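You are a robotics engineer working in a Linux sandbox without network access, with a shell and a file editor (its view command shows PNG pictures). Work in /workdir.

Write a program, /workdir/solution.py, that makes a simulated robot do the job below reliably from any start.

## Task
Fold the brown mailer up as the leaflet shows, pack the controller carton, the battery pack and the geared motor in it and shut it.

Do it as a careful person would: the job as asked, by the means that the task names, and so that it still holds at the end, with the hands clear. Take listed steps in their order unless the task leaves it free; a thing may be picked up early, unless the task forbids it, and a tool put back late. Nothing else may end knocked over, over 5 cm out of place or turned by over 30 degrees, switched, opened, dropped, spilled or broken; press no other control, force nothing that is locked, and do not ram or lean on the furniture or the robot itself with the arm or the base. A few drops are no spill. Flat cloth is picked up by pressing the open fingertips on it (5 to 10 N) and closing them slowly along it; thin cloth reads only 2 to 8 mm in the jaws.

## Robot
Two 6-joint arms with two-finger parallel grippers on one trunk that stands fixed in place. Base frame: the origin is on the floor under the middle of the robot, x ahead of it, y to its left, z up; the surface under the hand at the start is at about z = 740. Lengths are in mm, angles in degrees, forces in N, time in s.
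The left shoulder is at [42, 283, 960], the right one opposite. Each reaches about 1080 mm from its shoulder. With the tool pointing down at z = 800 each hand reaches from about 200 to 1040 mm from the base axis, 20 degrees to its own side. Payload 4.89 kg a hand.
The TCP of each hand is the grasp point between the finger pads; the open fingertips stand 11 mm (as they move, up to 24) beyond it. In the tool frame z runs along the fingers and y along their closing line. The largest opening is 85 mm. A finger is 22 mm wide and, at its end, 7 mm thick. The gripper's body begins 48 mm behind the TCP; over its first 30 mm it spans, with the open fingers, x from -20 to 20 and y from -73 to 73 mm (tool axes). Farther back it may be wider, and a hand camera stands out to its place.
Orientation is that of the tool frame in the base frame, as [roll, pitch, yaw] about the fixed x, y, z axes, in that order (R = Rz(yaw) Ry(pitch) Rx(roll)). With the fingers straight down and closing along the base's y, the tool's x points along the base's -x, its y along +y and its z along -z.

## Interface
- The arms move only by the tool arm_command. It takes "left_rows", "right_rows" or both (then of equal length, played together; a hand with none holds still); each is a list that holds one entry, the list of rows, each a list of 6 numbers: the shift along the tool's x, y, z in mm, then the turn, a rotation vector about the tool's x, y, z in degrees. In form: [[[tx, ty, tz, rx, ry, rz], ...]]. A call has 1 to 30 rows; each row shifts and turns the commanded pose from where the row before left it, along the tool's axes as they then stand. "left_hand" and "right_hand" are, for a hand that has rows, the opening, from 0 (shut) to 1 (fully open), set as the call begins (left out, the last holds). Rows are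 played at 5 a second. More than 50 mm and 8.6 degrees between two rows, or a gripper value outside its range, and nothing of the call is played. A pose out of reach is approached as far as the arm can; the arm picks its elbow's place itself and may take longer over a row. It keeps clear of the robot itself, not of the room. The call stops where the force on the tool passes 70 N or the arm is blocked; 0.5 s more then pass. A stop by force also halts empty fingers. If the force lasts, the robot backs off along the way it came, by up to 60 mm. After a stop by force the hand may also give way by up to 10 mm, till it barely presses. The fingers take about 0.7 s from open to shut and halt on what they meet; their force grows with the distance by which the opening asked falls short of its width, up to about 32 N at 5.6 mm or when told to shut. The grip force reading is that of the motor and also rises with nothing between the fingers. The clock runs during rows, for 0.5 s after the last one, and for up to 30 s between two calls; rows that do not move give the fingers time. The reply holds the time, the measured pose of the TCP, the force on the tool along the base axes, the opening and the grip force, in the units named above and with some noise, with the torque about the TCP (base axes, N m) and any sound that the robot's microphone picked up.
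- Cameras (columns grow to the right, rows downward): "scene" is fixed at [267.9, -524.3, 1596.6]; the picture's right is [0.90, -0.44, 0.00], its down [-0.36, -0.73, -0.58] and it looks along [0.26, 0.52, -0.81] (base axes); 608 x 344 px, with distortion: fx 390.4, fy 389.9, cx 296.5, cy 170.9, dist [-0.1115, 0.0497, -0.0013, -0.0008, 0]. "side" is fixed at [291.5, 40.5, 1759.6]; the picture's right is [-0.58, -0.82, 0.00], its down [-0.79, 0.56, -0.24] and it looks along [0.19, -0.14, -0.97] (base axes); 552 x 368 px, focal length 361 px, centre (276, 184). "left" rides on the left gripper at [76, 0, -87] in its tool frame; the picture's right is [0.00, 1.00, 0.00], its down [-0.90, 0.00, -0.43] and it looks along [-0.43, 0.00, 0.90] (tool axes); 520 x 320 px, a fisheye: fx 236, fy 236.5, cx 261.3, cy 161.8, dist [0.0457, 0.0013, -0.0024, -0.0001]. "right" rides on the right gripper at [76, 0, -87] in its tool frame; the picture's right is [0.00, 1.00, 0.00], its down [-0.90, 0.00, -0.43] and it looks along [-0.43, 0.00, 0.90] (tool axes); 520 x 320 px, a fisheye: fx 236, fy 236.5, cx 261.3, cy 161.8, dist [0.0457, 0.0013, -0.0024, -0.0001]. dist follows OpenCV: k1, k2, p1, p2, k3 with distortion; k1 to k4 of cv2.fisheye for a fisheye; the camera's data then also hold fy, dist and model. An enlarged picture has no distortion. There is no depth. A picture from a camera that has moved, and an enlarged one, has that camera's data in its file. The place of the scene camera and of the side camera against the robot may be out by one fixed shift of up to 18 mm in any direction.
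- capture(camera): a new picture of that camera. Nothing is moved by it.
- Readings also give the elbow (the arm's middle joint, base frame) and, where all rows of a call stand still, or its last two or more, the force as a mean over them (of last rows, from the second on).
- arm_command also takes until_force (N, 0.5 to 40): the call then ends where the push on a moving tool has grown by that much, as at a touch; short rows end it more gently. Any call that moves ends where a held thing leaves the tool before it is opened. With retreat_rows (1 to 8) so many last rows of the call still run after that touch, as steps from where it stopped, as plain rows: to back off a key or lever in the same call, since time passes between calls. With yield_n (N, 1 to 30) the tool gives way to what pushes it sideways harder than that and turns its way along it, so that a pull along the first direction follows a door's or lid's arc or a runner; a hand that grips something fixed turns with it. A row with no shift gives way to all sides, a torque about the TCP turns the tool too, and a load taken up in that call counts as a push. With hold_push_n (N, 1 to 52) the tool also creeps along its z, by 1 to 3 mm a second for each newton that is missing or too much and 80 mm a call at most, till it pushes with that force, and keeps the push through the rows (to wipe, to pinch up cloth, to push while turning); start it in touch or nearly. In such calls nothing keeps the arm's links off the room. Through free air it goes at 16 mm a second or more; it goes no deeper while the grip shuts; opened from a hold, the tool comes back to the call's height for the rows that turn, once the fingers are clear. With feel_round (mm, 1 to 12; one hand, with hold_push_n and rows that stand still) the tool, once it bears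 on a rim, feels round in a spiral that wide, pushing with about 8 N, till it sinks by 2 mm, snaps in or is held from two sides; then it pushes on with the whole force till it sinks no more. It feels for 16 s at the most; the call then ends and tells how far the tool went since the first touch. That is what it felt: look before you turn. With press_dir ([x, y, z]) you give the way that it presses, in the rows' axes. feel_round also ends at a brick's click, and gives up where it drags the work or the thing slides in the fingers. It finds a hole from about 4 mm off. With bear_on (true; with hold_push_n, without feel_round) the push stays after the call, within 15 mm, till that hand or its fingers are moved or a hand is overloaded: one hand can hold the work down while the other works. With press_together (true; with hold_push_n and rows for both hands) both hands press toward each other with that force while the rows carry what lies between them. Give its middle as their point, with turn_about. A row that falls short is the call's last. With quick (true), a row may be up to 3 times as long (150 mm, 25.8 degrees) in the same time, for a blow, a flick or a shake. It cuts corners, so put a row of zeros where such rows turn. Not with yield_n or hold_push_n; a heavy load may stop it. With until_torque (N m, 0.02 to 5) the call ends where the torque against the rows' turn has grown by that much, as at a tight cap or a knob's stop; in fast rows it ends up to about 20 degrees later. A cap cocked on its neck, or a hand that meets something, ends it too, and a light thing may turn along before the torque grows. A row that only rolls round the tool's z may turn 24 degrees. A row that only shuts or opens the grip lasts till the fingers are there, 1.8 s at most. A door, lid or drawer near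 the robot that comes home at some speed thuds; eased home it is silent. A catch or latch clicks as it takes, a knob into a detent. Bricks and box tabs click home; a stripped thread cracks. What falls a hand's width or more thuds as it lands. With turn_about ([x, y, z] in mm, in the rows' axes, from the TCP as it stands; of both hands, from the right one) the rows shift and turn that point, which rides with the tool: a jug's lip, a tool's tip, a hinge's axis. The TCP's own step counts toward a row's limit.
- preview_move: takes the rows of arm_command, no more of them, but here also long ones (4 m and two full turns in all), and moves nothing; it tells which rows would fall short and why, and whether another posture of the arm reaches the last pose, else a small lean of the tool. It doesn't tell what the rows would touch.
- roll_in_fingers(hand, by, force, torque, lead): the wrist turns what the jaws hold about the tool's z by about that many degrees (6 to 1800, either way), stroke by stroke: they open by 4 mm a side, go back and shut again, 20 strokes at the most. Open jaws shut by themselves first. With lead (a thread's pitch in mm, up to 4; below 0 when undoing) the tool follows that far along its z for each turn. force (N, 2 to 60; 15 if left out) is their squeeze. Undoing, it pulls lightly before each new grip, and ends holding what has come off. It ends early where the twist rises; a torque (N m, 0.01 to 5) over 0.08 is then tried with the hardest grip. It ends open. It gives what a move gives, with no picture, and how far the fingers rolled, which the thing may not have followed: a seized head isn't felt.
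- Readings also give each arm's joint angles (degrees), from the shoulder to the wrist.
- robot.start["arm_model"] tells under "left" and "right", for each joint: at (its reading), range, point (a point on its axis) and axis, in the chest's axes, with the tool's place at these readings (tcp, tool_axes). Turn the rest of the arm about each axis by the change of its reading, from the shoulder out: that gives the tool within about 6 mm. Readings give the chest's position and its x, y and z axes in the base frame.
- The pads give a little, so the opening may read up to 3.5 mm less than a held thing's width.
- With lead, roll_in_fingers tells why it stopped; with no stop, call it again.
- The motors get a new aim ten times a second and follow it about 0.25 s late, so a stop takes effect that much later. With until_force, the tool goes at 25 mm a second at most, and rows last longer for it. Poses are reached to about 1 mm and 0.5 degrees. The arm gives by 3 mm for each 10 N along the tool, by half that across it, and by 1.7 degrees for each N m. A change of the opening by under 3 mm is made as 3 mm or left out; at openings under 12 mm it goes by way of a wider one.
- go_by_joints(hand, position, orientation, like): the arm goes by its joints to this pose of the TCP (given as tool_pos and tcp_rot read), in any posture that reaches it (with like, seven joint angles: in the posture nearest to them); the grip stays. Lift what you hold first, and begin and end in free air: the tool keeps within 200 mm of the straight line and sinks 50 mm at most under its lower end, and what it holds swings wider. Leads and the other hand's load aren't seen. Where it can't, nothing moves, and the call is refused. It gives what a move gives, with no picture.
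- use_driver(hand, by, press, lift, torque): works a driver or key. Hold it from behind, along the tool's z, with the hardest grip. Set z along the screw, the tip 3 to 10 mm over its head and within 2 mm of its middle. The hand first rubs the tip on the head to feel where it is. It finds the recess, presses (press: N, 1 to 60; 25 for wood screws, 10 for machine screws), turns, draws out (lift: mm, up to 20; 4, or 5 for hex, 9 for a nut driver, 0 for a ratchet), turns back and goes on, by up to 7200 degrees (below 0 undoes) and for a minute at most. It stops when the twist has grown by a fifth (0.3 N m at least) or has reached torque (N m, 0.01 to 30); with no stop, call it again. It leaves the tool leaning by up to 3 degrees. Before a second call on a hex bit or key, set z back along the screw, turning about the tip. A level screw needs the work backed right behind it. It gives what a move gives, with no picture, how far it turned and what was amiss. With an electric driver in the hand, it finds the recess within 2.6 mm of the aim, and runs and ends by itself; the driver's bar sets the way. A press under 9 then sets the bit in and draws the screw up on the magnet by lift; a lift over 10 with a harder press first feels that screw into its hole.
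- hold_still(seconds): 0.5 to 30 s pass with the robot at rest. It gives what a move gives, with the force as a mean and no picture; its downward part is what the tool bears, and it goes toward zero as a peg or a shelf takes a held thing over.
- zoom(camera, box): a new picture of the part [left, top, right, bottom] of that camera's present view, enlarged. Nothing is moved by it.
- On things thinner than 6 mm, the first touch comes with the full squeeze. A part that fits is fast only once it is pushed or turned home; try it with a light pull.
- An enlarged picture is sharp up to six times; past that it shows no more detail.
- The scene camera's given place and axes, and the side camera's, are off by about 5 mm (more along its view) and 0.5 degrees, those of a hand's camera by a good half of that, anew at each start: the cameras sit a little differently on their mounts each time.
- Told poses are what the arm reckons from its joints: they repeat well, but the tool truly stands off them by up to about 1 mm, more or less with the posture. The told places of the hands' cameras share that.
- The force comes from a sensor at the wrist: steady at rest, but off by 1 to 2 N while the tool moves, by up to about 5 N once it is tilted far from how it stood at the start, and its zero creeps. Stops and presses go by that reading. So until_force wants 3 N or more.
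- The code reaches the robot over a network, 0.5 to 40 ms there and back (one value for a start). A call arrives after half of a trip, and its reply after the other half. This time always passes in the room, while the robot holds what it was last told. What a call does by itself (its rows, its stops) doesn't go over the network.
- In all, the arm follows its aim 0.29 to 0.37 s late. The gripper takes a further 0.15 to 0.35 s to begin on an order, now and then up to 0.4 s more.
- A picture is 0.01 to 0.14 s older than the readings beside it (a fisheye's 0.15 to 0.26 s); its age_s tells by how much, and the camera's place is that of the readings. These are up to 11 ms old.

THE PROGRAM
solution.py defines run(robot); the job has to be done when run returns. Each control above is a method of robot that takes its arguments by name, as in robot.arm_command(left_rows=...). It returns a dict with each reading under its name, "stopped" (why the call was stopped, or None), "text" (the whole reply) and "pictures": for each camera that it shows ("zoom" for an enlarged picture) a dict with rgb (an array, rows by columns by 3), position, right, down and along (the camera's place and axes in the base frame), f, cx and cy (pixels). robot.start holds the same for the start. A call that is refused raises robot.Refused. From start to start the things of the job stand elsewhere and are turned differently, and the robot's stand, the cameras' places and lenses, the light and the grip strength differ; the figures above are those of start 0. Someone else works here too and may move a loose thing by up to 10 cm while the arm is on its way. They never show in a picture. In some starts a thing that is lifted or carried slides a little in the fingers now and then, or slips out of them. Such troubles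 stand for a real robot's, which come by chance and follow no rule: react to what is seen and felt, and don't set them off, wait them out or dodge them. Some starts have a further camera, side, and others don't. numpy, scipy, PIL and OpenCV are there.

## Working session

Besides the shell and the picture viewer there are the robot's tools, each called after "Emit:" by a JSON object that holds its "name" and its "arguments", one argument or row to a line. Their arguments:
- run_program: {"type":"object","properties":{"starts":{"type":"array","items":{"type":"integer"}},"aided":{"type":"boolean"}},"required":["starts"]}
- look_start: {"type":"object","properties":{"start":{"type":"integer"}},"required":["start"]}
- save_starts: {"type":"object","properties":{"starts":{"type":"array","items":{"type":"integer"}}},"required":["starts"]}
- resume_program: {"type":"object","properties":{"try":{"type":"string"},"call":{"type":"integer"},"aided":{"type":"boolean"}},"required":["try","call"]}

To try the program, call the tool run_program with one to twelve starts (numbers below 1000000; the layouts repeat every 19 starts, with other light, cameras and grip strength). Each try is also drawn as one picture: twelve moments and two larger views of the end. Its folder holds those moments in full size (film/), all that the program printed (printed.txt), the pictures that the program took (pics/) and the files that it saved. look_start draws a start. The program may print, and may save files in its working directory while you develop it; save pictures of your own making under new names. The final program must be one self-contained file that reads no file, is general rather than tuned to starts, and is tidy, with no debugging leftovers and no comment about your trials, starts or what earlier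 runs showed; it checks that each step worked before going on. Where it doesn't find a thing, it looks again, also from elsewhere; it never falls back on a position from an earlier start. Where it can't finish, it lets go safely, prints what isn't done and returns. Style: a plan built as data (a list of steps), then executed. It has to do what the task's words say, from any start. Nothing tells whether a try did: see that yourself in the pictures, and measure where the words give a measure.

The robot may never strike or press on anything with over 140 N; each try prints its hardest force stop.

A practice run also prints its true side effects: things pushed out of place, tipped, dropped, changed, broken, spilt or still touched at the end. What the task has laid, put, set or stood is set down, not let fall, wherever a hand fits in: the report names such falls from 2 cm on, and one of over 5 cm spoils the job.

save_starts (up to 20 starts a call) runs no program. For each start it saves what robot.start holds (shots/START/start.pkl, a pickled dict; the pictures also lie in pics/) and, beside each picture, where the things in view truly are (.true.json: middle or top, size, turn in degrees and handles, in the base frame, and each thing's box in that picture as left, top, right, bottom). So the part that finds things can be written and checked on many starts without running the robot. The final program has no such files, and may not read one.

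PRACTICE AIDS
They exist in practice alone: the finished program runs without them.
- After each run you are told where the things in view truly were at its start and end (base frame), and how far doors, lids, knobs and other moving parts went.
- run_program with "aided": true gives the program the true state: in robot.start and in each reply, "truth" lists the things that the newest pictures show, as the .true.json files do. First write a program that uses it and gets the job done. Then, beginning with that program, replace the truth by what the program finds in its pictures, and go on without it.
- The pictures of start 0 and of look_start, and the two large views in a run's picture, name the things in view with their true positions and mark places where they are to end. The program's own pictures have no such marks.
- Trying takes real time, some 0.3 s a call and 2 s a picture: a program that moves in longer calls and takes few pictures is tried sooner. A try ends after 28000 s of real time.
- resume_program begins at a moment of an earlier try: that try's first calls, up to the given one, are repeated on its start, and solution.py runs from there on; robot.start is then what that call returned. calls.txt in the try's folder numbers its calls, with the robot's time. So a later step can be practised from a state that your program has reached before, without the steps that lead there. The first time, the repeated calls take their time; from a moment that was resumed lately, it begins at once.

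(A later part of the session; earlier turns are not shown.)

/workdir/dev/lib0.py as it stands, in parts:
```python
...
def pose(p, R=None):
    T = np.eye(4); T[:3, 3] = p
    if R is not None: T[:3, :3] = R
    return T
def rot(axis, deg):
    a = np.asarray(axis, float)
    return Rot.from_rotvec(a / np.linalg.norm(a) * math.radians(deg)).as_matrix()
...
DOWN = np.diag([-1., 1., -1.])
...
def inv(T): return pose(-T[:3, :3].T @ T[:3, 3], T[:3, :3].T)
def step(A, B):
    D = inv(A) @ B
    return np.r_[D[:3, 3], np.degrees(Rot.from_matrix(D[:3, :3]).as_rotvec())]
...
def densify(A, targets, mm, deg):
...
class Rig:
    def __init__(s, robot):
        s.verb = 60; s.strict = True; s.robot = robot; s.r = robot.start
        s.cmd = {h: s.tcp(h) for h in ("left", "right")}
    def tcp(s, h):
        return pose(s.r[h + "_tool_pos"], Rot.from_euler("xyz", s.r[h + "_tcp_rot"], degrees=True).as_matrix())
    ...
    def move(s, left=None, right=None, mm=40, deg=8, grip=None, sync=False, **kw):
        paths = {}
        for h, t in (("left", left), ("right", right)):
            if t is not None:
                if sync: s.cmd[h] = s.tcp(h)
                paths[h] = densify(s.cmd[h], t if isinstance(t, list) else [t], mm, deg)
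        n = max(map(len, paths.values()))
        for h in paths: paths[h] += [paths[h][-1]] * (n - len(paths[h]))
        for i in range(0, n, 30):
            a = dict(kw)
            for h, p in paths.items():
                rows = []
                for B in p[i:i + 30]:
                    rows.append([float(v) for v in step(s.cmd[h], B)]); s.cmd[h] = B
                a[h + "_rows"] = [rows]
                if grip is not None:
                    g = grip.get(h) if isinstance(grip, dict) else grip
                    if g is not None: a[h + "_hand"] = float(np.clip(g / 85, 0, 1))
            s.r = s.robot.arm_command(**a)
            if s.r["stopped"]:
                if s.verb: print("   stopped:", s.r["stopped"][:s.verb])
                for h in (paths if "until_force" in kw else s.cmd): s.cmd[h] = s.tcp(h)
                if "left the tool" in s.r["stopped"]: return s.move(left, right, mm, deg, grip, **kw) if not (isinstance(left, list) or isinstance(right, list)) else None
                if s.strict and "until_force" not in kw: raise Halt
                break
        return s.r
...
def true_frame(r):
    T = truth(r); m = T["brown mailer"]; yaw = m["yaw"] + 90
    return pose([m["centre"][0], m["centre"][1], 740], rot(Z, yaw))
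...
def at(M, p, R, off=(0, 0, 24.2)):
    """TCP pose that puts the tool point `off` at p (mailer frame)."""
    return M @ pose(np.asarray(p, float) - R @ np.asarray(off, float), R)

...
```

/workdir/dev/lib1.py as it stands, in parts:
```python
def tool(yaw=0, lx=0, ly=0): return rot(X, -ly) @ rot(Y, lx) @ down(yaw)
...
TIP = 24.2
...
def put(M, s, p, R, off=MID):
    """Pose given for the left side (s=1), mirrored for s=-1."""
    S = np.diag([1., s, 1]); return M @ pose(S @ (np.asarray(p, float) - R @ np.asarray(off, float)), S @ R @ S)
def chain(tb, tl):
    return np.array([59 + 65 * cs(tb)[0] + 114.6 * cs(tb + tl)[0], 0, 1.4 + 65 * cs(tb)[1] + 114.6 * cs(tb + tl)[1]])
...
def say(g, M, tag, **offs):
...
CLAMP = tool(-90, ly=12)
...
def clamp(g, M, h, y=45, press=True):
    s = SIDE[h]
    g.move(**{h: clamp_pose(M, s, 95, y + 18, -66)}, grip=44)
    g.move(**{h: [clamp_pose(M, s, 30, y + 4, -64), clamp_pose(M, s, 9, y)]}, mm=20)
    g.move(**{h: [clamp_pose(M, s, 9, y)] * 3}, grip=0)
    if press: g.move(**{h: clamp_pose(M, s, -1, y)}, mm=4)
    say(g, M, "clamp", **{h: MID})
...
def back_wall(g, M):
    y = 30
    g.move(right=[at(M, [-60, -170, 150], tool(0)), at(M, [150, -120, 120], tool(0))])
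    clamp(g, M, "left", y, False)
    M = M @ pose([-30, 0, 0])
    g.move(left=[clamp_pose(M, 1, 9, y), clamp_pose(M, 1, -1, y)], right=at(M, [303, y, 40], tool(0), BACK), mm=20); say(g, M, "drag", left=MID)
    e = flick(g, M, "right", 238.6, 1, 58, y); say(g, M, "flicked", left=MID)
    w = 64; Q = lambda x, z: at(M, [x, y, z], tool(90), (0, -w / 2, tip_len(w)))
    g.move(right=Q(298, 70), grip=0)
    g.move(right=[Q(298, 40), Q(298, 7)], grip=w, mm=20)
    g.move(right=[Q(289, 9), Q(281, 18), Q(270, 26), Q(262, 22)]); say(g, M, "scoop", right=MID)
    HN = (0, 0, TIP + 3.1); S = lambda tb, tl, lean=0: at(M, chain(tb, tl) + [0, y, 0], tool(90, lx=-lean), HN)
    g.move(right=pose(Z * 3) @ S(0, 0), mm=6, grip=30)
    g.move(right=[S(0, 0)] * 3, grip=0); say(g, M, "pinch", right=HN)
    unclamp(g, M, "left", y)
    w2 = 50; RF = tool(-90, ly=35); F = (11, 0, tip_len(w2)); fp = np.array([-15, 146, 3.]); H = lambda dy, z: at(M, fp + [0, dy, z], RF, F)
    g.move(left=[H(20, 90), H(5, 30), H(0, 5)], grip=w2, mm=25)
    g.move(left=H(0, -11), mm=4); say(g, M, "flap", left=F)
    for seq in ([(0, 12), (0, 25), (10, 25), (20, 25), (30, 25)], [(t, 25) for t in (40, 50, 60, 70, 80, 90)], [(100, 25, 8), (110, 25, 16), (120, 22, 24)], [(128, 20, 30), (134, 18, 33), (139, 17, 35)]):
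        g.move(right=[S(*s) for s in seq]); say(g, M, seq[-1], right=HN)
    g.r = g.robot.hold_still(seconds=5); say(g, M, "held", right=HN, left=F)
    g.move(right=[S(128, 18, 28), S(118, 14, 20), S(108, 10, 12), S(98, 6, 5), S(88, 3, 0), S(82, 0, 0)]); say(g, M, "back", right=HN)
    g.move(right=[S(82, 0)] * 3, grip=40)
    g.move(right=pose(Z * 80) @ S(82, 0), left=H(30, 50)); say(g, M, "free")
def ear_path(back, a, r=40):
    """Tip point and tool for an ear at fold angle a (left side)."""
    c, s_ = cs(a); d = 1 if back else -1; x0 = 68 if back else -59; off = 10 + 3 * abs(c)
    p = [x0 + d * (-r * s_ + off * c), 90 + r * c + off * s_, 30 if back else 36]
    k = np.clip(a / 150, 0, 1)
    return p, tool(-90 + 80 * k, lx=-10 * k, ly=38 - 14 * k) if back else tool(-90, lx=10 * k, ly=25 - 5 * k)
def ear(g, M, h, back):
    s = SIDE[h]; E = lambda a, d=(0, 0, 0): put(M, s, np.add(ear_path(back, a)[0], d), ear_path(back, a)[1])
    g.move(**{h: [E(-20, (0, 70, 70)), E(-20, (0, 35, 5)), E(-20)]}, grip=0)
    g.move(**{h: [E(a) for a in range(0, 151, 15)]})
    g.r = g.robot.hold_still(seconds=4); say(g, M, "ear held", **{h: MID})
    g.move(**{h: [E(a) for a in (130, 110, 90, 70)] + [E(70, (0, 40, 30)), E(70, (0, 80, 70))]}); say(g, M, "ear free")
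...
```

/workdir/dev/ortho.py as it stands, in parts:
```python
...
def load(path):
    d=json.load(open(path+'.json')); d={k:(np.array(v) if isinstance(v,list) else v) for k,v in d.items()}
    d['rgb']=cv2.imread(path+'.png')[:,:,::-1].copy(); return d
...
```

```bash
cd /workdir/dev; python - <<'E'
s=open('lib0.py').read()
s=s.replace("""            if s.r["stopped"]:
""","""            t = s.r["text"].split("time:")[0].strip()
            if s.verb and not s.r["stopped"] and t not in s.seen: s.seen.add(t); print("   text:", t[:400])
            if s.r["stopped"]:
""").replace("s.verb = 60;","s.verb = 60; s.seen = set();")
open('lib0.py','w').write(s)
s=open('lib1.py').read()
s=s.replace("""S(88, 3, 0), S(82, 0, 0)]); say(g, M, "back", right=HN)
    g.move(right=[S(82, 0)] * 3, grip=40)
    g.move(right=pose(Z * 80) @ S(82, 0), left=H(30, 50)); say(g, M, "free")""",
"""S(88, 3, 0), S(75, 0, 0), S(62, -2, -8)]); say(g, M, "back", right=HN)
    g.move(right=[S(70, -18, -15), S(80, -34, -20), S(90, -48, -20)]); say(g, M, "lean", right=HN)
    g.r = g.robot.hold_still(seconds=3)
    g.move(right=[S(84, -36, -20), S(78, -25, -20)]); say(g, M, "rest", right=HN)
    g.move(right=[S(78, -25, -20)] * 3, grip=40)
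    g.move(right=S(78, -25, -20) @ pose(Z * -80), left=H(30, 50)); say(g, M, "free")""")
open('lib1.py','w').write(s)
E
cat > e10.py <<'E'
def main(g):
    M = true_frame(g.r); y = 30; print(g.r["text"][:300])
    g.cmd["left"] = g.cmd["left"] @ pose([0, 0, 0])
    HN = (0, 0, TIP + 3.1); S = lambda tb, tl, lean=0: at(M, chain(tb, tl) + [0, y, 0], tool(90, lx=-lean), HN)
    g.move(right=[S(128, 18, 28), S(118, 14, 20), S(108, 10, 12), S(98, 6, 5), S(88, 3, 0), S(75, 0, 0), S(62, -2, -8)]); say(g, M, "back", right=HN)
    g.move(right=[S(70, -18, -15), S(80, -34, -20), S(90, -48, -20)]); say(g, M, "lean", right=HN)
    g.r = g.robot.hold_still(seconds=3)
    g.move(right=[S(84, -36, -20), S(78, -25, -20)]); say(g, M, "rest", right=HN)
    g.move(right=[S(78, -25, -20)] * 3, grip=40)
    g.move(right=S(78, -25, -20) @ pose(Z * -80), left=pose([0, 30, 50]) @ g.tcp("left")); say(g, M, "free")
    M = true_frame(g.r)
    g.move(right=[put(M, -1, [60, 200, 260], tool(-90, ly=20)), put(M, -1, [60, 220, 130], tool(-90, ly=38))], left=put(M, 1, [-66, 120, 120], CLAMP))
    clamp(g, M, "left")
    ear(g, M, "right", 1); ear(g, M, "right", 0)
    print(g.r["text"])
E
cat lib0.py lib1.py e10.py > ../solution.py
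```

```text
(no output)
```

Emit:
{"name": "resume_program", "arguments": {
  "try": "runs/022_start15",
  "call": 38,
  "aided": true
}}

```text
start 15: the program ran to its end; ended at 123 s after 20 calls; force stops 0; side effects: kit mailer front is still touched; picture: runs/024_start15/film.png
truly, at the start (base frame, mm): brown mailer middle [401.0, -99.0, 741.0], turned -88.0 degrees; controller carton middle [532.0, -337.0, 749.0], turned 23.0 degrees; brown mailer inside top [405.0, -98.0, 743.0], turned -88.0 degrees; battery pack middle [644.0, 274.0, 749.0], turned 14.0 degrees; geared motor middle [453.0, 297.0, 749.0], turned 12.0 degrees; brown mailer right lid wing middle [587.0, -198.0, 741.0], turned to 0.0 degrees (shut 90.0, open 0.0); leaflet middle [833.0, -112.0, 873.0], turned -94.0 degrees; brown mailer right back ear middle [496.0, -211.0, 741.0], turned to 0.0 degrees (shut 90.0, open 0.0); brown mailer tuck flap middle [669.0, -89.0, 741.0], turned to -0.0 degrees (shut 90.0, open 0.0); brown mailer lid middle [583.0, -92.0, 741.0], turned to -0.0 degrees (shut 90.0, open 0.0); brown mailer right inner wall middle [409.0, -296.0, 741.0], turned to 0.0 degrees (shut 90.0, open 0.0); brown mailer right wall top middle [408.0, -260.0, 741.0], turned to 0.0 degrees (shut 90.0, open 0.0); brown mailer right outer wall middle [406.0, -224.0, 741.0], turned to -0.0 degrees (shut 90.0, open 0.0); brown mailer back wall middle [493.0, -95.0, 741.0], turned to -0.0 degrees (shut 90.0, open 0.0); brown mailer left lid wing middle [579.0, 14.0, 741.0], turned to 0.0 degrees (shut 90.0, open 0.0); brown mailer left back ear middle [487.0, 21.0, 741.0], turned to 0.0 degrees (shut 90.0, open 0.0)
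truly, at the end (base frame, mm): brown mailer middle [380.0, -95.0, 742.0], turned -87.0 degrees; controller carton middle [532.0, -337.0, 749.0], turned 23.0 degrees; brown mailer inside top [384.0, -95.0, 743.0], turned -87.0 degrees; battery pack middle [644.0, 274.0, 749.0], turned 14.0 degrees; geared motor middle [453.0, 297.0, 749.0], turned 12.0 degrees; brown mailer front wall middle [321.0, -98.0, 774.0], turned to 89.6 degrees (shut 90.0, open 0.0); brown mailer left front ear middle [315.0, 18.0, 773.0], turned to -0.9 degrees (shut 90.0, open 0.0); brown mailer left outer wall middle [374.0, 31.0, 742.0], turned to 0.6 degrees (shut 90.0, open 0.0); brown mailer left wall top middle [372.0, 67.0, 742.0], turned to 1.0 degrees (shut 90.0, open 0.0); brown mailer back wall middle [456.0, -91.0, 769.0], turned to 57.7 degrees (shut 90.0, open 0.0); brown mailer left back ear middle [450.0, 25.0, 768.0], turned to -1.2 degrees (shut 90.0, open 0.0); brown mailer right front ear middle [326.0, -214.0, 773.0], turned to -0.9 degrees (shut 90.0, open 0.0); brown mailer left inner wall middle [370.0, 102.0, 743.0], turned to 0.0 degrees (shut 90.0, open 0.0); brown mailer right inner wall middle [390.0, -292.0, 743.0], turned to 0.2 degrees (shut 90.0, open 0.0); brown mailer right outer wall middle [386.0, -221.0, 742.0], turned to 0.5 degrees (shut 90.0, open 0.0); brown mailer right wall top middle [388.0, -257.0, 742.0], turned to 0.6 degrees (shut 90.0, open 0.0)
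truly, parts that move: brown mailer right lid wing turns from 90 (shut) to 0 (open) degrees: 0 at the start, 0 to 11.6 on the way, 1.4 at the end; brown mailer right back ear turns from 90 (shut) to 0 (open) degrees: 0 at the start, -1.4 to 3.1 on the way, 3.1 at the end; brown mailer tuck flap turns from 90 (shut) to 0 (open) degrees: -0 at the start, -32.7 to 89.9 on the way, -3.8 at the end; brown mailer lid turns from 90 (shut) to 0 (open) degrees: -0 at the start, -0.1 to 50.6 on the way, 38.7 at the end; brown mailer right inner wall turns from 90 (shut) to 0 (open) degrees: 0 at the start, 0 to 0.3 on the way, 0.2 at the end; brown mailer right wall top turns from 90 (shut) to 0 (open) degrees: 0 at the start, 0 to 0.6 on the way, 0.6 at the end; brown mailer right outer wall turns from 90 (shut) to 0 (open) degrees: -0 at the start, -0 to 0.5 on the way, 0.5 at the end; brown mailer back wall turns from 90 (shut) to 0 (open) degrees: -0 at the start, -0.1 to 135.5 on the way, 57.7 at the end
time: 74.7
left_tool_pos: [357.0, 47.9, 765.4]
left_tcp_rot: [-179.8, 35.4, 91.7]
left_force: [-3.7, 0.6, 26.4]
left_mean force: [-4.05, 0.6, 26.34]
left_ft_torque: [-0.23, 0.1, 0.06]
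left_gripper_width: 51.6
left_grip_force: 6.5
left_joint angles: [17.3, 29.5, 0.0, 144.2, 186.5, 56.7, -67.3]
left_e
   text: 
78 back r(148,29,158) e[ 1 -1  0] F[2 0 4] w3 | bw=49 fw=79 l=18 tf=15 @0,0,2,0 t0
79 lean r(146,29,144) e[ 2 -1  1] F[ 3 -1  7] w3 | bw=26 fw=79 l=50 tf=-6 @0,0,2,0 t0
84 rest r(142,30,156) e[ 1  0 -1] F[0 0 2] w3 | bw=39 fw=79 l=34 tf=-4 @0,0,2,0 t0
   stopped: stopped in row 2 (left hand): the held thing left the tool; 
87 free | bw=44 fw=79 l=25 tf=-4 @0,2,2,0 t0
97 clamp l(-59,45,8) e[0 0 9] F[-5  5 24] w3 | bw=45 fw=90 @1,2,2,0 t0
108 ear held r(37,-62,32) e[0 0 2] F[ 0 -7  2] w0 | bw=76 fw=90 l=39 rbe=3 rlw=12 @3,7,1,2 t0
111 ear free | bw=58 fw=90 rbe=3 @2,5,2,1 t0
120 ear held r(-29,-109,66) e[ -1 -48  30] F[-1 -1  0] w0 | bw=58 fw=90 rbe=3 @2,4,2,1 t0
123 ear free | bw=58 fw=90 @2,4,2,1 t0
time: 122.6
left_tool_pos: [318.4, -51.7, 769.1]
left_tcp_rot: [179.7, 12.2, 92.4]
left_force: [-0.8, 3.4, 15.6]
left_ft_torque: [-0.4, -0.19, 0.26]
left_gripper_width: 3.2
left_grip_force: 23.6
left_joint angles: [42.9, 27.2, 0.0, 125.5, 161.6, 81.6, -44.0]
left_elbow: [197.0, 282.9, 1338.0]
right_tool_pos: [362.4, -351.6, 898.2]
right_tcp_rot: [175.6, 22.8, -87.9]
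right_force: [-0.9, -0.4, -0.6]
right_ft_torque: [0.08, -0.09, -0.07]
right_gripper_width: 0.0
right_grip_force: 23.4
right_joint angles: [-28.6, -17.2, 0.0, 141.0, 107.8, 72.9, -124.0]
right_elbow: [-46.9, -354.0, 1366.0]
right joints allow a turn about the tool's z of: [290.0, -50.0]
chest position: [0.2, 0.0, 960.1]
chest axes: [[1.0, 0.0, 0.0001], [0.0, 1.0, 0.0], [-0.0001, 0.0, 1.0]]
```

```bash
cd /workdir/dev; python - <<'E'
import pickle,pprint
s=pickle.load(open('../shots/15/start.pkl','rb'))
pprint.pprint(s['arm_model'],width=200,compact=True)
print(s['left_joint angles'],s['right_joint angles'],s['chest position'])
E
cat ../runs/024_start15/calls.txt | tail -9
cat > e11.py <<'E'
def preview(g, h, targets):
    P = densify(g.cmd[h], targets, 40, 8); A = g.cmd[h]; rows = []
    for B in P: rows.append([float(v) for v in step(A, B)]); A = B
    r = g.robot.preview_move(**{h + "_rows": [rows]}); print(len(rows), {k: v for k, v in r.items() if k != "pictures" and k != 'truth'})
def main(g):
    M = true_frame(g.r); s = -1; back = 0
    E = lambda a, d=(0, 0, 0): put(M, s, np.add(ear_path(back, a)[0], d), ear_path(back, a)[1])
    preview(g, "right", [E(-20, (0, 70, 70)), E(-20, (0, 35, 5)), E(-20)])
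    g.move(right=[E(-20, (0, 70, 70)), E(-20, (0, 35, 5)), E(-20)], grip=0); print(g.r["text"])
    preview(g, "right", [g.cmd["right"] @ pose([0,0,10])])
    preview(g, "right", [pose([0,0,100]) @ g.cmd["right"]])
E
cat lib0.py lib1.py e11.py > ../solution.py
```

```text
{'left': {'at': [2.15, 14.15, 0.0, 83.67, 97.81, 89.99, 2.18],
          'axis': [[0.0, 0.0, -1.0], [0.0375, 0.9993, 0.0], [0.0, 0.0, 0.0], [0.0375, 0.9993, 0.0], [-0.0375, -0.9993, 0.0], [0.9993, -0.0375, -0.0002], [0.0003, 0.0002, 1.0]],
          'point': [[60.0, 420.0, 0.0], [54.8, 282.1, 0.0], [54.8, 282.1, 0.0], [163.6, 409.1, 412.1], [551.7, 394.5, 358.8], [546.9, 267.6, 358.8], [646.8, 263.9, 258.7]],
          'range': [[-170.0, 170.0], [-95.0, 112.0], [0.0, 0.0], [2.0, 164.0], [-66.0, 273.0], [-170.0, 170.0], [-175.0, 175.0]],
          'slides': [False, False, False, False, False, False, False],
          'tcp': [646.8, 263.8, 116.7],
          'tool_axes': [[-1.0, -0.0005, 0.0003], [-0.0005, 1.0, -0.0002], [-0.0003, -0.0002, -1.0]]},
 'right': {'at': [-4.28, 18.1, 0.0, 85.83, 103.94, 89.99, -4.29],
           'axis': [[0.0, 0.0, 1.0], [0.0745, 0.9972, 0.0], [0.0, 0.0, 0.0], [0.0745, 0.9972, 0.0], [-0.0745, -0.9972, 0.0], [-0.9972, 0.0745, -0.0002], [0.0002, 0.0001, -1.0]],
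           'point': [[60.0, -420.0, 0.0], [70.3, -282.4, 0.0], [70.3, -282.4, 0.0], [192.2, -422.9, 404.0], [571.6, -451.2, 309.6], [581.1, -324.6, 309.6], [680.8, -332.0, 209.6]],
           'range': [[-170.0, 170.0], [-95.0, 112.0], [0.0, 0.0], [2.0, 164.0], [-66.0, 273.0], [-170.0, 170.0], [-175.0, 175.0]],
           'slides': [False, False, False, False, False, False, False],
           'tcp': [680.8, -332.0, 67.6],
           'tool_axes': [[-1.0, -0.0002, -0.0002], [-0.0002, 1.0, 0.0001], [0.0002, 0.0001, -1.0]]}}
[2.1, 14.2, 0.0, 83.7, 97.8, 90.0, 2.2] [-4.3, 18.1, 0.0, 85.8, 103.9, 90.0, -4.3] [0.3, 0.0, 960.1]
50 96.9 s arm_command
51 98.8 s arm_command
52 103.3 s arm_command
53 107.9 s hold_still
54 110.9 s arm_command
55 112.9 s arm_command
56 115.8 s arm_command
57 120.3 s hold_still
58 122.6 s arm_command
```

Emit:
{"name": "resume_program", "arguments": {
  "try": "runs/023_start15",
  "call": 51,
  "aided": true
}}

```text
start 15: the program ran to its end; ended at 106 s after 4 calls; force stops 0; side effects: kit mailer front is still touched; picture: runs/025_start15/film.png
truly, at the start (base frame, mm): brown mailer middle [401.0, -99.0, 741.0], turned -88.0 degrees; controller carton middle [532.0, -337.0, 749.0], turned 23.0 degrees; brown mailer inside top [405.0, -98.0, 743.0], turned -88.0 degrees; battery pack middle [644.0, 274.0, 749.0], turned 14.0 degrees; geared motor middle [453.0, 297.0, 749.0], turned 12.0 degrees; brown mailer right lid wing middle [587.0, -198.0, 741.0], turned to 0.0 degrees (shut 90.0, open 0.0); leaflet middle [833.0, -112.0, 873.0], turned -94.0 degrees; brown mailer right back ear middle [496.0, -211.0, 741.0], turned to 0.0 degrees (shut 90.0, open 0.0); brown mailer tuck flap middle [669.0, -89.0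, 741.0], turned to -0.0 degrees (shut 90.0, open 0.0); brown mailer lid middle [583.0, -92.0, 741.0], turned to -0.0 degrees (shut 90.0, open 0.0); brown mailer right inner wall middle [409.0, -296.0, 741.0], turned to 0.0 degrees (shut 90.0, open 0.0); brown mailer right wall top middle [408.0, -260.0, 741.0], turned to 0.0 degrees (shut 90.0, open 0.0); brown mailer right outer wall middle [406.0, -224.0, 741.0], turned to -0.0 degrees (shut 90.0, open 0.0); brown mailer back wall middle [493.0, -95.0, 741.0], turned to -0.0 degrees (shut 90.0, open 0.0); brown mailer left lid wing middle [579.0, 14.0, 741.0], turned to 0.0 degrees (shut 90.0, open 0.0); brown mailer left back ear middle [487.0, 21.0, 741.0], turned to 0.0 degrees (shut 90.0, open 0.0)
truly, at the end (base frame, mm): brown mailer middle [382.0, -96.0, 742.0], turned -86.0 degrees; controller carton middle [532.0, -337.0, 749.0], turned 23.0 degrees; brown mailer inside top [386.0, -96.0, 743.0], turned -86.0 degrees; battery pack middle [644.0, 274.0, 749.0], turned 14.0 degrees; geared motor middle [453.0, 297.0, 749.0], turned 12.0 degrees; brown mailer front wall middle [323.0, -100.0, 774.0], turned to 89.8 degrees (shut 90.0, open 0.0); brown mailer left front ear middle [314.0, 16.0, 773.0], turned to -0.9 degrees (shut 90.0, open 0.0); brown mailer right front ear middle [330.0, -216.0, 773.0], turned to -0.9 degrees (shut 90.0, open 0.0); brown mailer left outer wall middle [373.0, 30.0, 742.0], turned to 0.9 degrees (shut 90.0, open 0.0); brown mailer right wall top middle [393.0, -258.0, 742.0], turned to -0.0 degrees (shut 90.0, open 0.0); brown mailer right inner wall middle [395.0, -293.0, 743.0], turned to -0.0 degrees (shut 90.0, open 0.0); brown mailer right outer wall middle [390.0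, -222.0, 742.0], turned to 0.5 degrees (shut 90.0, open 0.0); brown mailer left wall top middle [371.0, 65.0, 743.0], turned to 1.0 degrees (shut 90.0, open 0.0); brown mailer back wall middle [448.0, -92.0, 774.0], turned to 77.3 degrees (shut 90.0, open 0.0); brown mailer left back ear middle [440.0, 24.0, 772.0], turned to -1.4 degrees (shut 90.0, open 0.0); brown mailer right back ear middle [429.0, -191.0, 778.0], turned to 72.6 degrees (shut 90.0, open 0.0)
truly, parts that move: brown mailer right lid wing turns from 90 (shut) to 0 (open) degrees: 0 at the start, 0 to 60.9 on the way, 28.2 at the end; brown mailer right back ear turns from 90 (shut) to 0 (open) degrees: 0 at the start, -1.4 to 126.9 on the way, 72.6 at the end; brown mailer tuck flap turns from 90 (shut) to 0 (open) degrees: -0 at the start, -0 to 2.8 on the way, 2.8 at the end; brown mailer lid turns from 90 (shut) to 0 (open) degrees: -0 at the start, -0 to 14.9 on the way, 14.9 at the end; brown mailer right inner wall turns from 90 (shut) to 0 (open) degrees: 0 at the start, 0 to 0 on the way, -0 at the end; brown mailer right wall top turns from 90 (shut) to 0 (open) degrees: 0 at the start, 0 to 0 on the way, -0 at the end; brown mailer right outer wall turns from 90 (shut) to 0 (open) degrees: -0 at the start, -0 to 0.5 on the way, 0.5 at the end; brown mailer back wall turns from 90 (shut) to 0 (open) degrees: -0 at the start, -0 to 80.5 on the way, 77.3 at the end
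9 {'stopped': None, 'text': "right hand would fall short: row 8, 9 (row 8: the arm would meet the robot's body; short by 8.0 mm and 0.0 degrees; no clear posture reaches the last pose from here; it does with the tool turned by [1.0, -14.0, -6.0] degrees about the base axes)", 'right hand would fall short': "row 8, 9 (row 8: the arm would meet the robot's body; short by 8.0 mm and 0.0 degrees; no clear posture reaches the last pose from here; it does with the tool turned by [1.0, -14.0, -6.0] degrees about the base axes)"}
   text: 
time: 106.3
left_tool_pos: [319.0, -50.3, 772.0]
left_tcp_rot: [179.7, 12.4, 92.7]
left_force: [-2.8, 3.6, 24.1]
left_ft_torque: [0.02, -0.1, 0.44]
left_gripper_width: 3.2
left_grip_force: 23.9
left_joint angles: [42.7, 26.7, 0.0, 125.6, 161.4, 81.5, -43.8]
left_elbow: [195.9, 285.3, 1340.0]
right_tool_pos: [308.9, -273.1, 809.7]
right_tcp_rot: [179.9, 24.9, -86.1]
right_force: [-1.0, -0.9, 0.0]
right_ft_torque: [0.11, -0.14, -0.06]
right_gripper_width: 0.0
right_grip_force: 23.7
right_joint angles: [-21.0, -12.4, 0.0, 158.8, 135.1, 67.6, -117.2]
right_elbow: [-23.0, -380.8, 1375.1]
right hand out of reach, approached as far as the arm can: row 8 (row 8: the arm would meet the robot's body; short by 8.0 mm and 0.0 degrees)
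right joints allow a turn about the tool's z of: [290.0, -50.0]
chest position: [0.1, 0.1, 960.1]
chest axes: [[1.0, 0.0, 0.0003], [0.0, 1.0, -0.0001], [-0.0003, 0.0001, 1.0]]
1 {'stopped': None, 'text': "right hand would fall short: row 1 (row 1: the arm would meet the robot's body; short by 9.0 mm and 0.0 degrees; no clear posture reaches the last pose from here; it does with the tool turned by [1.0, -14.0, -6.0] degrees about the base axes)", 'right hand would fall short': "row 1 (row 1: the arm would meet the robot's body; short by 9.0 mm and 0.0 degrees; no clear posture reaches the last pose from here; it does with the tool turned by [1.0, -14.0, -6.0] degrees about the base axes)"}
3 {'stopped': None, 'text': 'every row is in reach', 'every row is in reach': ''}
```

```bash
cd /workdir/dev; cat > kin.py <<'E'
from lib0 import *
import json, glob
def layouts():
    L = {}
    for i in range(19):
        s = pickle.load(open(f'/workdir/shots/{i}/start.pkl', 'rb')); T = {}
        for f in glob.glob(f'/workdir/shots/{i}/pics/*.true.json'):
            d = json.load(open(f)); d = d if isinstance(d, list) else d.get('things', d)
            for t in d: T[t['name']] = t
        m = T['brown mailer']; L[i] = (pose([*m['centre'][:2], 740], rot(Z, m['yaw'] + 90)), T, s)
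    return L
class Arm:
    def __init__(s, start, h):
        m = start['arm_model'][h]; s.idx = [0, 1, 3, 4, 5, 6]
        s.q0 = np.array(m['at'])[s.idx]; s.ax = np.array(m['axis'])[s.idx]; s.pt = np.array(m['point'])[s.idx] + [0, 0, 960]
        s.rng = np.array(m['range'])[s.idx]; s.T0 = pose(np.array(m['tcp']) + [0, 0, 960], Rot.from_matrix(np.array(m['tool_axes']).T).as_matrix())
    def fk(s, q):
        T = np.eye(4); P = []; A = []
        for a, p, d in zip(s.ax, s.pt, q - s.q0):
            P.append((T @ np.r_[p, 1])[:3]); A.append(T[:3, :3] @ a)
            R = rot(a, d); T = T @ pose(p - R @ p, R)
        return T @ s.T0, np.array(P), np.array(A)
    def ik(s, G, q=None):
        q = s.q0.copy() if q is None else q.copy()
        for k in range(80):
            T, P, A = s.fk(q); e = np.r_[(G[:3, 3] - T[:3, 3]) / 300, Rot.from_matrix(G[:3, :3] @ T[:3, :3].T).as_rotvec()]
            if np.abs(e).max() < 1e-3: return q, P
            J = np.r_[np.cross(A, T[:3, 3] - P).T / 300, A.T]; d = np.linalg.solve(J.T @ J + 1e-4 * np.eye(6), J.T @ e)
            q += np.degrees(d * min(1, .3 / np.abs(d).max()))
        return None, None
if __name__ == '__main__':
    for i, (M, T, s) in layouts().items():
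        Mi = inv(M); f = lambda p: tuple(int(round(v)) for v in (Mi @ np.r_[p[:2], 740, 1])[:2]); yaw = math.degrees(math.atan2(M[1, 0], M[0, 0]))
        it = ' '.join(f"{n[:4]}{f(T[n]['centre'])}{(T[n]['yaw']-yaw+90)%180-90:+.0f}" for n in ('controller carton', 'battery pack', 'geared motor', 'leaflet') if n in T)
        print(i, M[:2, 3], f'{yaw:.0f}', 'L', f([60, 420]), 'R', f([60, -420]), it, 'side' in s['pictures'])
E
python kin.py
```

```text
0 [381. -74.] 0 L (-321, 494) R (-321, -346) cont(179, -271)-54 batt(-39, 369)-75 gear(170, 338)-2 leaf(452, 10)-90 True
1 [333.  34.] 20 L (-125, 456) R (-412, -333) cont(-63, -443)-57 batt(337, 166)-65 gear(82, 328)+6 leaf(419, -156)+68 True
2 [572. -88.] 15 L (-363, 623) R (-580, -188) cont(24, -354)-9 batt(124, 452)+21 gear(292, 144)+84 True
3 [387.  27.] 12 L (-238, 452) R (-413, -369) cont(-50, -340)-7 batt(50, 293)-40 gear(125, 379)+81 leaf(440, -150)+79 True
4 [ 507. -258.] 43 L (135, 801) R (-437, 186) cont(-130, -204)-70 batt(332, 281)-61 gear(190, 259)-14 True
5 [405.  19.] -32 L (-505, 157) R (-60, -555) cont(132, -302)-60 batt(-92, 267)+86 gear(104, 223)+79 True
6 [403. -55.] 16 L (-199, 551) R (-430, -256) cont(186, -287)+53 batt(258, 346)+77 gear(177, 273)-62 leaf(436, -73)+74 True
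7 [402. -89.] -13 L (-448, 419) R (-259, -399) cont(119, -308)-22 batt(111, 297)+52 gear(-82, 293)+54 leaf(430, 61)-73 True
8 [682.  34.] 16 L (-492, 542) R (-723, -265) cont(-187, -363)-76 batt(145, 212)-11 gear(86, 346)-12 True
9 [ 445. -110.] -25 L (-573, 318) R (-218, -444) cont(47, -275)+5 batt(-59, 368)+15 gear(-205, 165)-1 True
10 [399. 136.] -15 L (-401, 187) R (-184, -625) cont(80, -383)+63 batt(170, 321)+76 gear(-123, 284)+73 leaf(437, 45)-72 True
11 [424.  11.] -23 L (-495, 234) R (-167, -539) cont(302, -149)-46 batt(-189, 172)+26 gear(141, 297)-74 leaf(394, 123)-67 True
12 [ 373. -113.] -24 L (-503, 360) R (-161, -408) cont(138, -222)-80 batt(-203, 272)-63 gear(-59, 353)+46 leaf(366, 196)-64 True
13 [378. -56.] 21 L (-126, 558) R (-427, -226) cont(-127, -335)+53 batt(232, 328)+61 gear(202, 206)+76 leaf(424, -168)+64 True
14 [481.  49.] -36 L (-559, 53) R (-65, -627) cont(299, -141)-54 batt(-139, 265)+33 gear(-70, 330)+27 leaf(385, 182)-54 True
15 [401. -99.] 2 L (-323, 531) R (-352, -309) cont(123, -242)+21 batt(256, 364)+12 gear(66, 394)+10 leaf(431, -28)+84 True
16 [326.   4.] 11 L (-182, 459) R (-342, -365) cont(140, -353)+35 batt(281, 139)-81 gear(323, 257)+7 leaf(436, -163)+76 True
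17 [360.  31.] -18 L (-406, 277) R (-146, -522) cont(159, -308)-20 batt(118, 200)-1 gear(-105, 276)+70 leaf(422, 71)-74 True
18 [385.  22.] -6 L (-365, 362) R (-277, -474) cont(-52, -435)-53 batt(-151, 167)-85 gear(3, 318)+80 leaf(410, -56)-88 True
```

```bash
cd /workdir/dev; cat > e12.py <<'E'
def main(g):
    rng = np.random.default_rng(0); out = []
    h = "right"
    g.move(right=pose([520, -200, 1000], DOWN), left=pose([600, 450, 1100], DOWN))
    for i in range(500):
        p = [rng.uniform(170, 450), rng.uniform(-400, 100), rng.uniform(745, 810)]
        o = (rng.choice([-90, 0, 90]) + rng.uniform(-35, 35), rng.uniform(-30, 25), rng.uniform(-50, 15))
        T = at(np.eye(4), p, tool(*o)); T1 = pose([500, T[1, 3] * .5, 850], T[:3, :3])
        rows = [[float(v) for v in step(g.cmd[h], T1)], [float(v) for v in step(T1, T)]]
        try: t = g.robot.preview_move(right_rows=[rows])["text"]
        except g.robot.Refused as e: t = "REF " + str(e)
        out.append((p, o, T, t))
    pickle.dump(out, open("prev.pkl", "wb"))
    print(sum("every" in o[3] for o in out))
E
cat lib0.py lib1.py e12.py > ../solution.py
```

```text
(no output)
```

Emit:
{"name": "run_program", "arguments": {
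  "starts": [15],
  "aided": true
}}

```text
start 15: the program ran to its end; ended at 2 s after 1 calls; force stops 0; side effects: none; picture: runs/026_start15/film.png
truly, at the start (base frame, mm): brown mailer middle [401.0, -99.0, 741.0], turned -88.0 degrees; controller carton middle [532.0, -337.0, 749.0], turned 23.0 degrees; brown mailer inside top [405.0, -98.0, 743.0], turned -88.0 degrees; battery pack middle [644.0, 274.0, 749.0], turned 14.0 degrees; geared motor middle [453.0, 297.0, 749.0], turned 12.0 degrees; brown mailer right lid wing middle [587.0, -198.0, 741.0], turned to 0.0 degrees (shut 90.0, open 0.0); leaflet middle [833.0, -112.0, 873.0], turned -94.0 degrees; brown mailer right back ear middle [496.0, -211.0, 741.0], turned to 0.0 degrees (shut 90.0, open 0.0); brown mailer tuck flap middle [669.0, -89.0, 741.0], turned to -0.0 degrees (shut 90.0, open 0.0); brown mailer lid middle [583.0, -92.0, 741.0], turned to -0.0 degrees (shut 90.0, open 0.0); brown mailer right inner wall middle [409.0, -296.0, 741.0], turned to 0.0 degrees (shut 90.0, open 0.0); brown mailer right wall top middle [408.0, -260.0, 741.0], turned to 0.0 degrees (shut 90.0, open 0.0); brown mailer right outer wall middle [406.0, -224.0, 741.0], turned to -0.0 degrees (shut 90.0, open 0.0); brown mailer back wall middle [493.0, -95.0, 741.0], turned to -0.0 degrees (shut 90.0, open 0.0); brown mailer left lid wing middle [579.0, 14.0, 741.0], turned to 0.0 degrees (shut 90.0, open 0.0); brown mailer left back ear middle [487.0, 21.0, 741.0], turned to 0.0 degrees (shut 90.0, open 0.0)
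truly, at the end (base frame, mm): brown mailer middle [401.0, -99.0, 741.0], turned -88.0 degrees; controller carton middle [532.0, -337.0, 749.0], turned 23.0 degrees; brown mailer inside top [405.0, -98.0, 743.0], turned -88.0 degrees; battery pack middle [644.0, 274.0, 749.0], turned 14.0 degrees; geared motor middle [453.0, 297.0, 749.0], turned 12.0 degrees; brown mailer right lid wing middle [587.0, -198.0, 741.0], turned to 0.0 degrees (shut 90.0, open 0.0); brown mailer right back ear middle [496.0, -211.0, 741.0], turned to 0.0 degrees (shut 90.0, open 0.0); brown mailer lid middle [583.0, -92.0, 741.0], turned to -0.0 degrees (shut 90.0, open 0.0); brown mailer right wall top middle [408.0, -260.0, 741.0], turned to 0.0 degrees (shut 90.0, open 0.0); brown mailer right outer wall middle [406.0, -224.0, 741.0], turned to -0.0 degrees (shut 90.0, open 0.0); brown mailer back wall middle [493.0, -95.0, 741.0], turned to -0.0 degrees (shut 90.0, open 0.0); brown mailer right inner wall middle [409.0, -296.0, 741.0], turned to 0.0 degrees (shut 90.0, open 0.0); brown mailer tuck flap middle [669.0, -89.0, 741.0], turned to -0.0 degrees (shut 90.0, open 0.0); leaflet middle [833.0, -112.0, 873.0], turned -94.0 degrees; brown mailer right front ear middle [316.0, -218.0, 741.0], turned to -0.0 degrees (shut 90.0, open 0.0); brown mailer left lid wing middle [579.0, 14.0, 741.0], turned to 0.0 degrees (shut 90.0, open 0.0)
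truly, parts that move: brown mailer right lid wing turns from 90 (shut) to 0 (open) degrees: 0 at the start, 0 to 0 on the way, 0 at the end; brown mailer right back ear turns from 90 (shut) to 0 (open) degrees: 0 at the start, 0 to 0 on the way, 0 at the end; brown mailer tuck flap turns from 90 (shut) to 0 (open) degrees: -0 at the start, -0 to -0 on the way, -0 at the end; brown mailer lid turns from 90 (shut) to 0 (open) degrees: -0 at the start, -0 to -0 on the way, -0 at the end; brown mailer right inner wall turns from 90 (shut) to 0 (open) degrees: 0 at the start, 0 to 0 on the way, 0 at the end; brown mailer right wall top turns from 90 (shut) to 0 (open) degrees: 0 at the start, 0 to 0 on the way, 0 at the end; brown mailer right outer wall turns from 90 (shut) to 0 (open) degrees: -0 at the start, -0 to -0 on the way, -0 at the end; brown mailer back wall turns from 90 (shut) to 0 (open) degrees: -0 at the start, -0 to -0 on the way, -0 at the end
   stopped: stopped in row 6 (left hand): the arm was blocked (forearm o
2 halt l(223,511,332) e[0 0 0] F[ 0 -3  0] w85 r(157,-144,244) e[0 0 0] F[0 1 0] w85 |  @0,-0,1,0 t0
```

```bash
cd /workdir/dev; sed -i 's/, left=pose(\[600, 450, 1100\], DOWN)//' e12.py; sed -i 's/s.verb = 60/s.verb = 130/' lib0.py; cat lib0.py lib1.py e12.py > ../solution.py
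```

```text
(no output)
```

Emit:
{"name": "run_program", "arguments": {
  "starts": [15],
  "aided": true
}}

```text
start 15: the program ran to its end; ended at 22 s after 501 calls; force stops 0; side effects: none; picture: runs/027_start15/film.png
truly, at the start (base frame, mm): brown mailer middle [401.0, -99.0, 741.0], turned -88.0 degrees; controller carton middle [532.0, -337.0, 749.0], turned 23.0 degrees; brown mailer inside top [405.0, -98.0, 743.0], turned -88.0 degrees; battery pack middle [644.0, 274.0, 749.0], turned 14.0 degrees; geared motor middle [453.0, 297.0, 749.0], turned 12.0 degrees; brown mailer right lid wing middle [587.0, -198.0, 741.0], turned to 0.0 degrees (shut 90.0, open 0.0); leaflet middle [833.0, -112.0, 873.0], turned -94.0 degrees; brown mailer right back ear middle [496.0, -211.0, 741.0], turned to 0.0 degrees (shut 90.0, open 0.0); brown mailer tuck flap middle [669.0, -89.0, 741.0], turned to -0.0 degrees (shut 90.0, open 0.0); brown mailer lid middle [583.0, -92.0, 741.0], turned to -0.0 degrees (shut 90.0, open 0.0); brown mailer right inner wall middle [409.0, -296.0, 741.0], turned to 0.0 degrees (shut 90.0, open 0.0); brown mailer right wall top middle [408.0, -260.0, 741.0], turned to 0.0 degrees (shut 90.0, open 0.0); brown mailer right outer wall middle [406.0, -224.0, 741.0], turned to -0.0 degrees (shut 90.0, open 0.0); brown mailer back wall middle [493.0, -95.0, 741.0], turned to -0.0 degrees (shut 90.0, open 0.0); brown mailer left lid wing middle [579.0, 14.0, 741.0], turned to 0.0 degrees (shut 90.0, open 0.0); brown mailer left back ear middle [487.0, 21.0, 741.0], turned to 0.0 degrees (shut 90.0, open 0.0)
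truly, at the end (base frame, mm): brown mailer middle [401.0, -99.0, 741.0], turned -88.0 degrees; controller carton middle [532.0, -337.0, 749.0], turned 23.0 degrees; brown mailer inside top [405.0, -98.0, 743.0], turned -88.0 degrees; battery pack middle [644.0, 274.0, 749.0], turned 14.0 degrees; geared motor middle [453.0, 297.0, 749.0], turned 12.0 degrees; brown mailer right back ear middle [496.0, -211.0, 741.0], turned to 0.0 degrees (shut 90.0, open 0.0); brown mailer right lid wing middle [587.0, -198.0, 741.0], turned to 0.0 degrees (shut 90.0, open 0.0); brown mailer back wall middle [493.0, -95.0, 741.0], turned to -0.0 degrees (shut 90.0, open 0.0); brown mailer right outer wall middle [406.0, -224.0, 741.0], turned to -0.0 degrees (shut 90.0, open 0.0); brown mailer lid middle [583.0, -92.0, 741.0], turned to -0.0 degrees (shut 90.0, open 0.0); brown mailer right wall top middle [408.0, -260.0, 741.0], turned to 0.0 degrees (shut 90.0, open 0.0); brown mailer right inner wall middle [409.0, -296.0, 741.0], turned to 0.0 degrees (shut 90.0, open 0.0); brown mailer tuck flap middle [669.0, -89.0, 741.0], turned to -0.0 degrees (shut 90.0, open 0.0); brown mailer right front ear middle [316.0, -218.0, 741.0], turned to -0.0 degrees (shut 90.0, open 0.0); brown mailer left lid wing middle [579.0, 14.0, 741.0], turned to 0.0 degrees (shut 90.0, open 0.0); brown mailer left back ear middle [487.0, 21.0, 741.0], turned to 0.0 degrees (shut 90.0, open 0.0)
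truly, parts that move: brown mailer right lid wing turns from 90 (shut) to 0 (open) degrees: 0 at the start, 0 to 0 on the way, 0 at the end; brown mailer right back ear turns from 90 (shut) to 0 (open) degrees: 0 at the start, 0 to 0 on the way, 0 at the end; brown mailer tuck flap turns from 90 (shut) to 0 (open) degrees: -0 at the start, -0 to -0 on the way, -0 at the end; brown mailer lid turns from 90 (shut) to 0 (open) degrees: -0 at the start, -0 to -0 on the way, -0 at the end; brown mailer right inner wall turns from 90 (shut) to 0 (open) degrees: 0 at the start, 0 to 0 on the way, 0 at the end; brown mailer right wall top turns from 90 (shut) to 0 (open) degrees: 0 at the start, 0 to 0 on the way, 0 at the end; brown mailer right outer wall turns from 90 (shut) to 0 (open) degrees: -0 at the start, -0 to -0 on the way, -0 at the end; brown mailer back wall turns from 90 (shut) to 0 (open) degrees: -0 at the start, -0 to -0 on the way, -0 at the end
   text: 
343
```

```bash
cd /workdir/dev; cat > t2.py <<'E'
from kin import *
import re, collections
out=pickle.load(open(glob.glob('../runs/027*/**/prev.pkl',recursive=True)[0],'rb'))
A=Arm(pickle.load(open('../shots/15/start.pkl','rb')),'right')
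C=collections.Counter(); D=[]
for p,o,T,t in out:
    m=re.search(r"\(row (\d): ([^;]*);",t); k='ok' if 'every' in t else (m.group(1)+m.group(2) if m else t[:80]); C[k]+=1
    q,P=A.ik(T)
    if q is not None: D.append((k,q,P,T))
print(C)
def feats(q,P,T):
    wc=T[:3,3]-T[:3,2]*242; cam=(T@[76,0,-87,1])[:3]
    return dict(el=q[2],d=np.hypot(wc[0]-60,wc[1]+420),w1=np.hypot(P[4][0]-60,P[4][1]+420),w1z=P[4][2],tx=T[0,3],cx=cam[0],cz=cam[2],q4=q[3],q5=q[4])
for k in C:
    F=[feats(*d[1:]) for d in D if d[0]==k]
    if F: print(k,len(F),{n:np.round(np.percentile([f[n] for f in F],[0,10,90,100])) for n in F[0]})
pickle.dump(D,open('D.pkl','wb'))
for d in sorted(D,key=lambda d:-d[1][2]):
    if 138<d[1][2]<164 : f=feats(*d[1:]); print(d[0][:1],d[0][-6:],' '.join(f'{v:.0f}' for v in f.values()),end=' | ') if (d[0]=='ok')==(d[1][2]>152) else 0
E
python t2.py
```

```text
Counter({'ok': 343, "2the arm would meet the robot's body": 157})
ok 343 {'el': array([ 91., 117., 155., 160.]), 'd': array([247., 293., 535., 667.]), 'w1': array([174., 212., 442., 573.]), 'w1z': array([ 861.,  969., 1069., 1094.]), 'tx': array([184., 245., 431., 457.]), 'cx': array([ 98., 216., 419., 512.]), 'cz': array([765., 836., 920., 941.]), 'q4': array([ 98., 116., 187., 243.]), 'q5': array([ 40.,  56., 102., 119.])}
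2the arm would meet the robot's body 121 {'el': array([117., 141., 173., 190.]), 'd': array([136., 164., 394., 538.]), 'w1': array([134., 136., 303., 442.]), 'w1z': array([ 859.,  949., 1053., 1073.]), 'tx': array([167., 182., 332., 437.]), 'cx': array([ 64., 137., 322., 416.]), 'cz': array([767., 823., 914., 932.]), 'q4': array([ 45., 101., 213., 284.]), 'q5': array([ 41.,  52.,  99., 111.])}
o ok 160 271 197 925 429 333 885 220 41 | o ok 159 276 199 987 363 299 883 193 79 | o ok 159 284 201 969 321 339 904 179 48 | o ok 159 284 203 988 358 369 849 182 99 | o ok 159 267 200 1004 253 301 783 130 61 | o ok 158 253 185 1051 325 314 836 115 63 | o ok 158 267 200 909 286 255 869 235 94 | o ok 158 270 201 1011 269 227 870 131 70 | o ok 158 270 191 1042 224 171 894 139 78 | o ok 158 275 196 1030 299 237 863 141 85 | o ok 158 282 201 1018 234 216 879 170 93 | o ok 158 257 179 1069 294 215 915 141 97 | o ok 157 258 191 1052 324 319 933 113 62 | o ok 157 287 205 1015 344 329 870 170 99 | o ok 157 278 205 1016 303 333 801 133 63 | o ok 157 291 212 978 295 333 898 155 43 | o ok 157 247 174 1084 213 244 897 117 99 | o ok 157 269 189 1061 208 226 923 146 97 | o ok 157 256 187 1065 245 230 865 113 84 | o ok 157 267 199 1042 280 219 879 118 73 | o ok 157 275 206 1020 243 203 870 125 66 | o ok 157 299 215 978 239 191 836 165 54 | o ok 156 280 208 903 425 324 861 229 44 | o ok 156 267 210 1015 267 253 783 114 75 | o ok 156 283 208 1027 315 292 893 131 69 | o ok 156 296 218 970 245 229 839 199 69 | o ok 156 285 205 1037 417 325 896 167 81 | o ok 156 294 217 1001 432 362 872 189 98 | o ok 155 285 207 1040 282 229 880 131 74 | o ok 155 293 211 1033 376 291 871 144 65 | o ok 155 271 207 1044 285 287 926 111 65 | o ok 155 306 224 964 396 308 833 193 58 | o ok 155 309 224 974 383 356 801 166 43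 | o ok 155 265 188 1084 192 208 929 121 99 | o ok 155 260 185 1089 260 254 905 115 85 | o ok 155 302 225 989 403 406 794 142 49 | o ok 154 265 189 1090 278 297 892 115 84 | o ok 154 314 230 989 411 322 836 154 58 | o ok 154 296 212 1054 243 213 915 150 83 | o ok 154 282 206 1067 308 310 933 117 70 | o ok 153 310 231 1001 402 393 904 188 89 | o ok 153 322 235 975 417 332 840 164 55 | o ok 153 324 236 980 423 342 821 172 61 | o ok 153 284 226 1032 277 255 820 107 69 | o ok 153 291 208 1075 290 337 917 134 97 | o ok 153 320 233 1007 235 223 870 162 78 | o ok 152 320 238 964 315 324 842 195 83 | o ok 152 314 229 1025 289 233 869 144 83 | o ok 152 305 222 1047 209 227 908 136 69 | o ok 152 314 228 1031 318 320 857 152 105 | o ok 152 280 204 1085 184 229 885 113 95 | 2 s body 151 333 248 981 233 202 880 185 84 | 2 s body 150 335 249 992 228 237 870 180 97 | 2 s body 148 298 242 859 234 206 784 249 81 | 2 s body 148 355 265 977 188 203 900 167 52 | 2 s body 147 342 256 1037 202 230 869 139 79 | 2 s body 141 377 303 937 183 146 912 208 101 | 2 s body 141 394 302 1005 190 177 855 164 88 | 2 s body 139 406 320 974 202 180 901 185 108 | 
```

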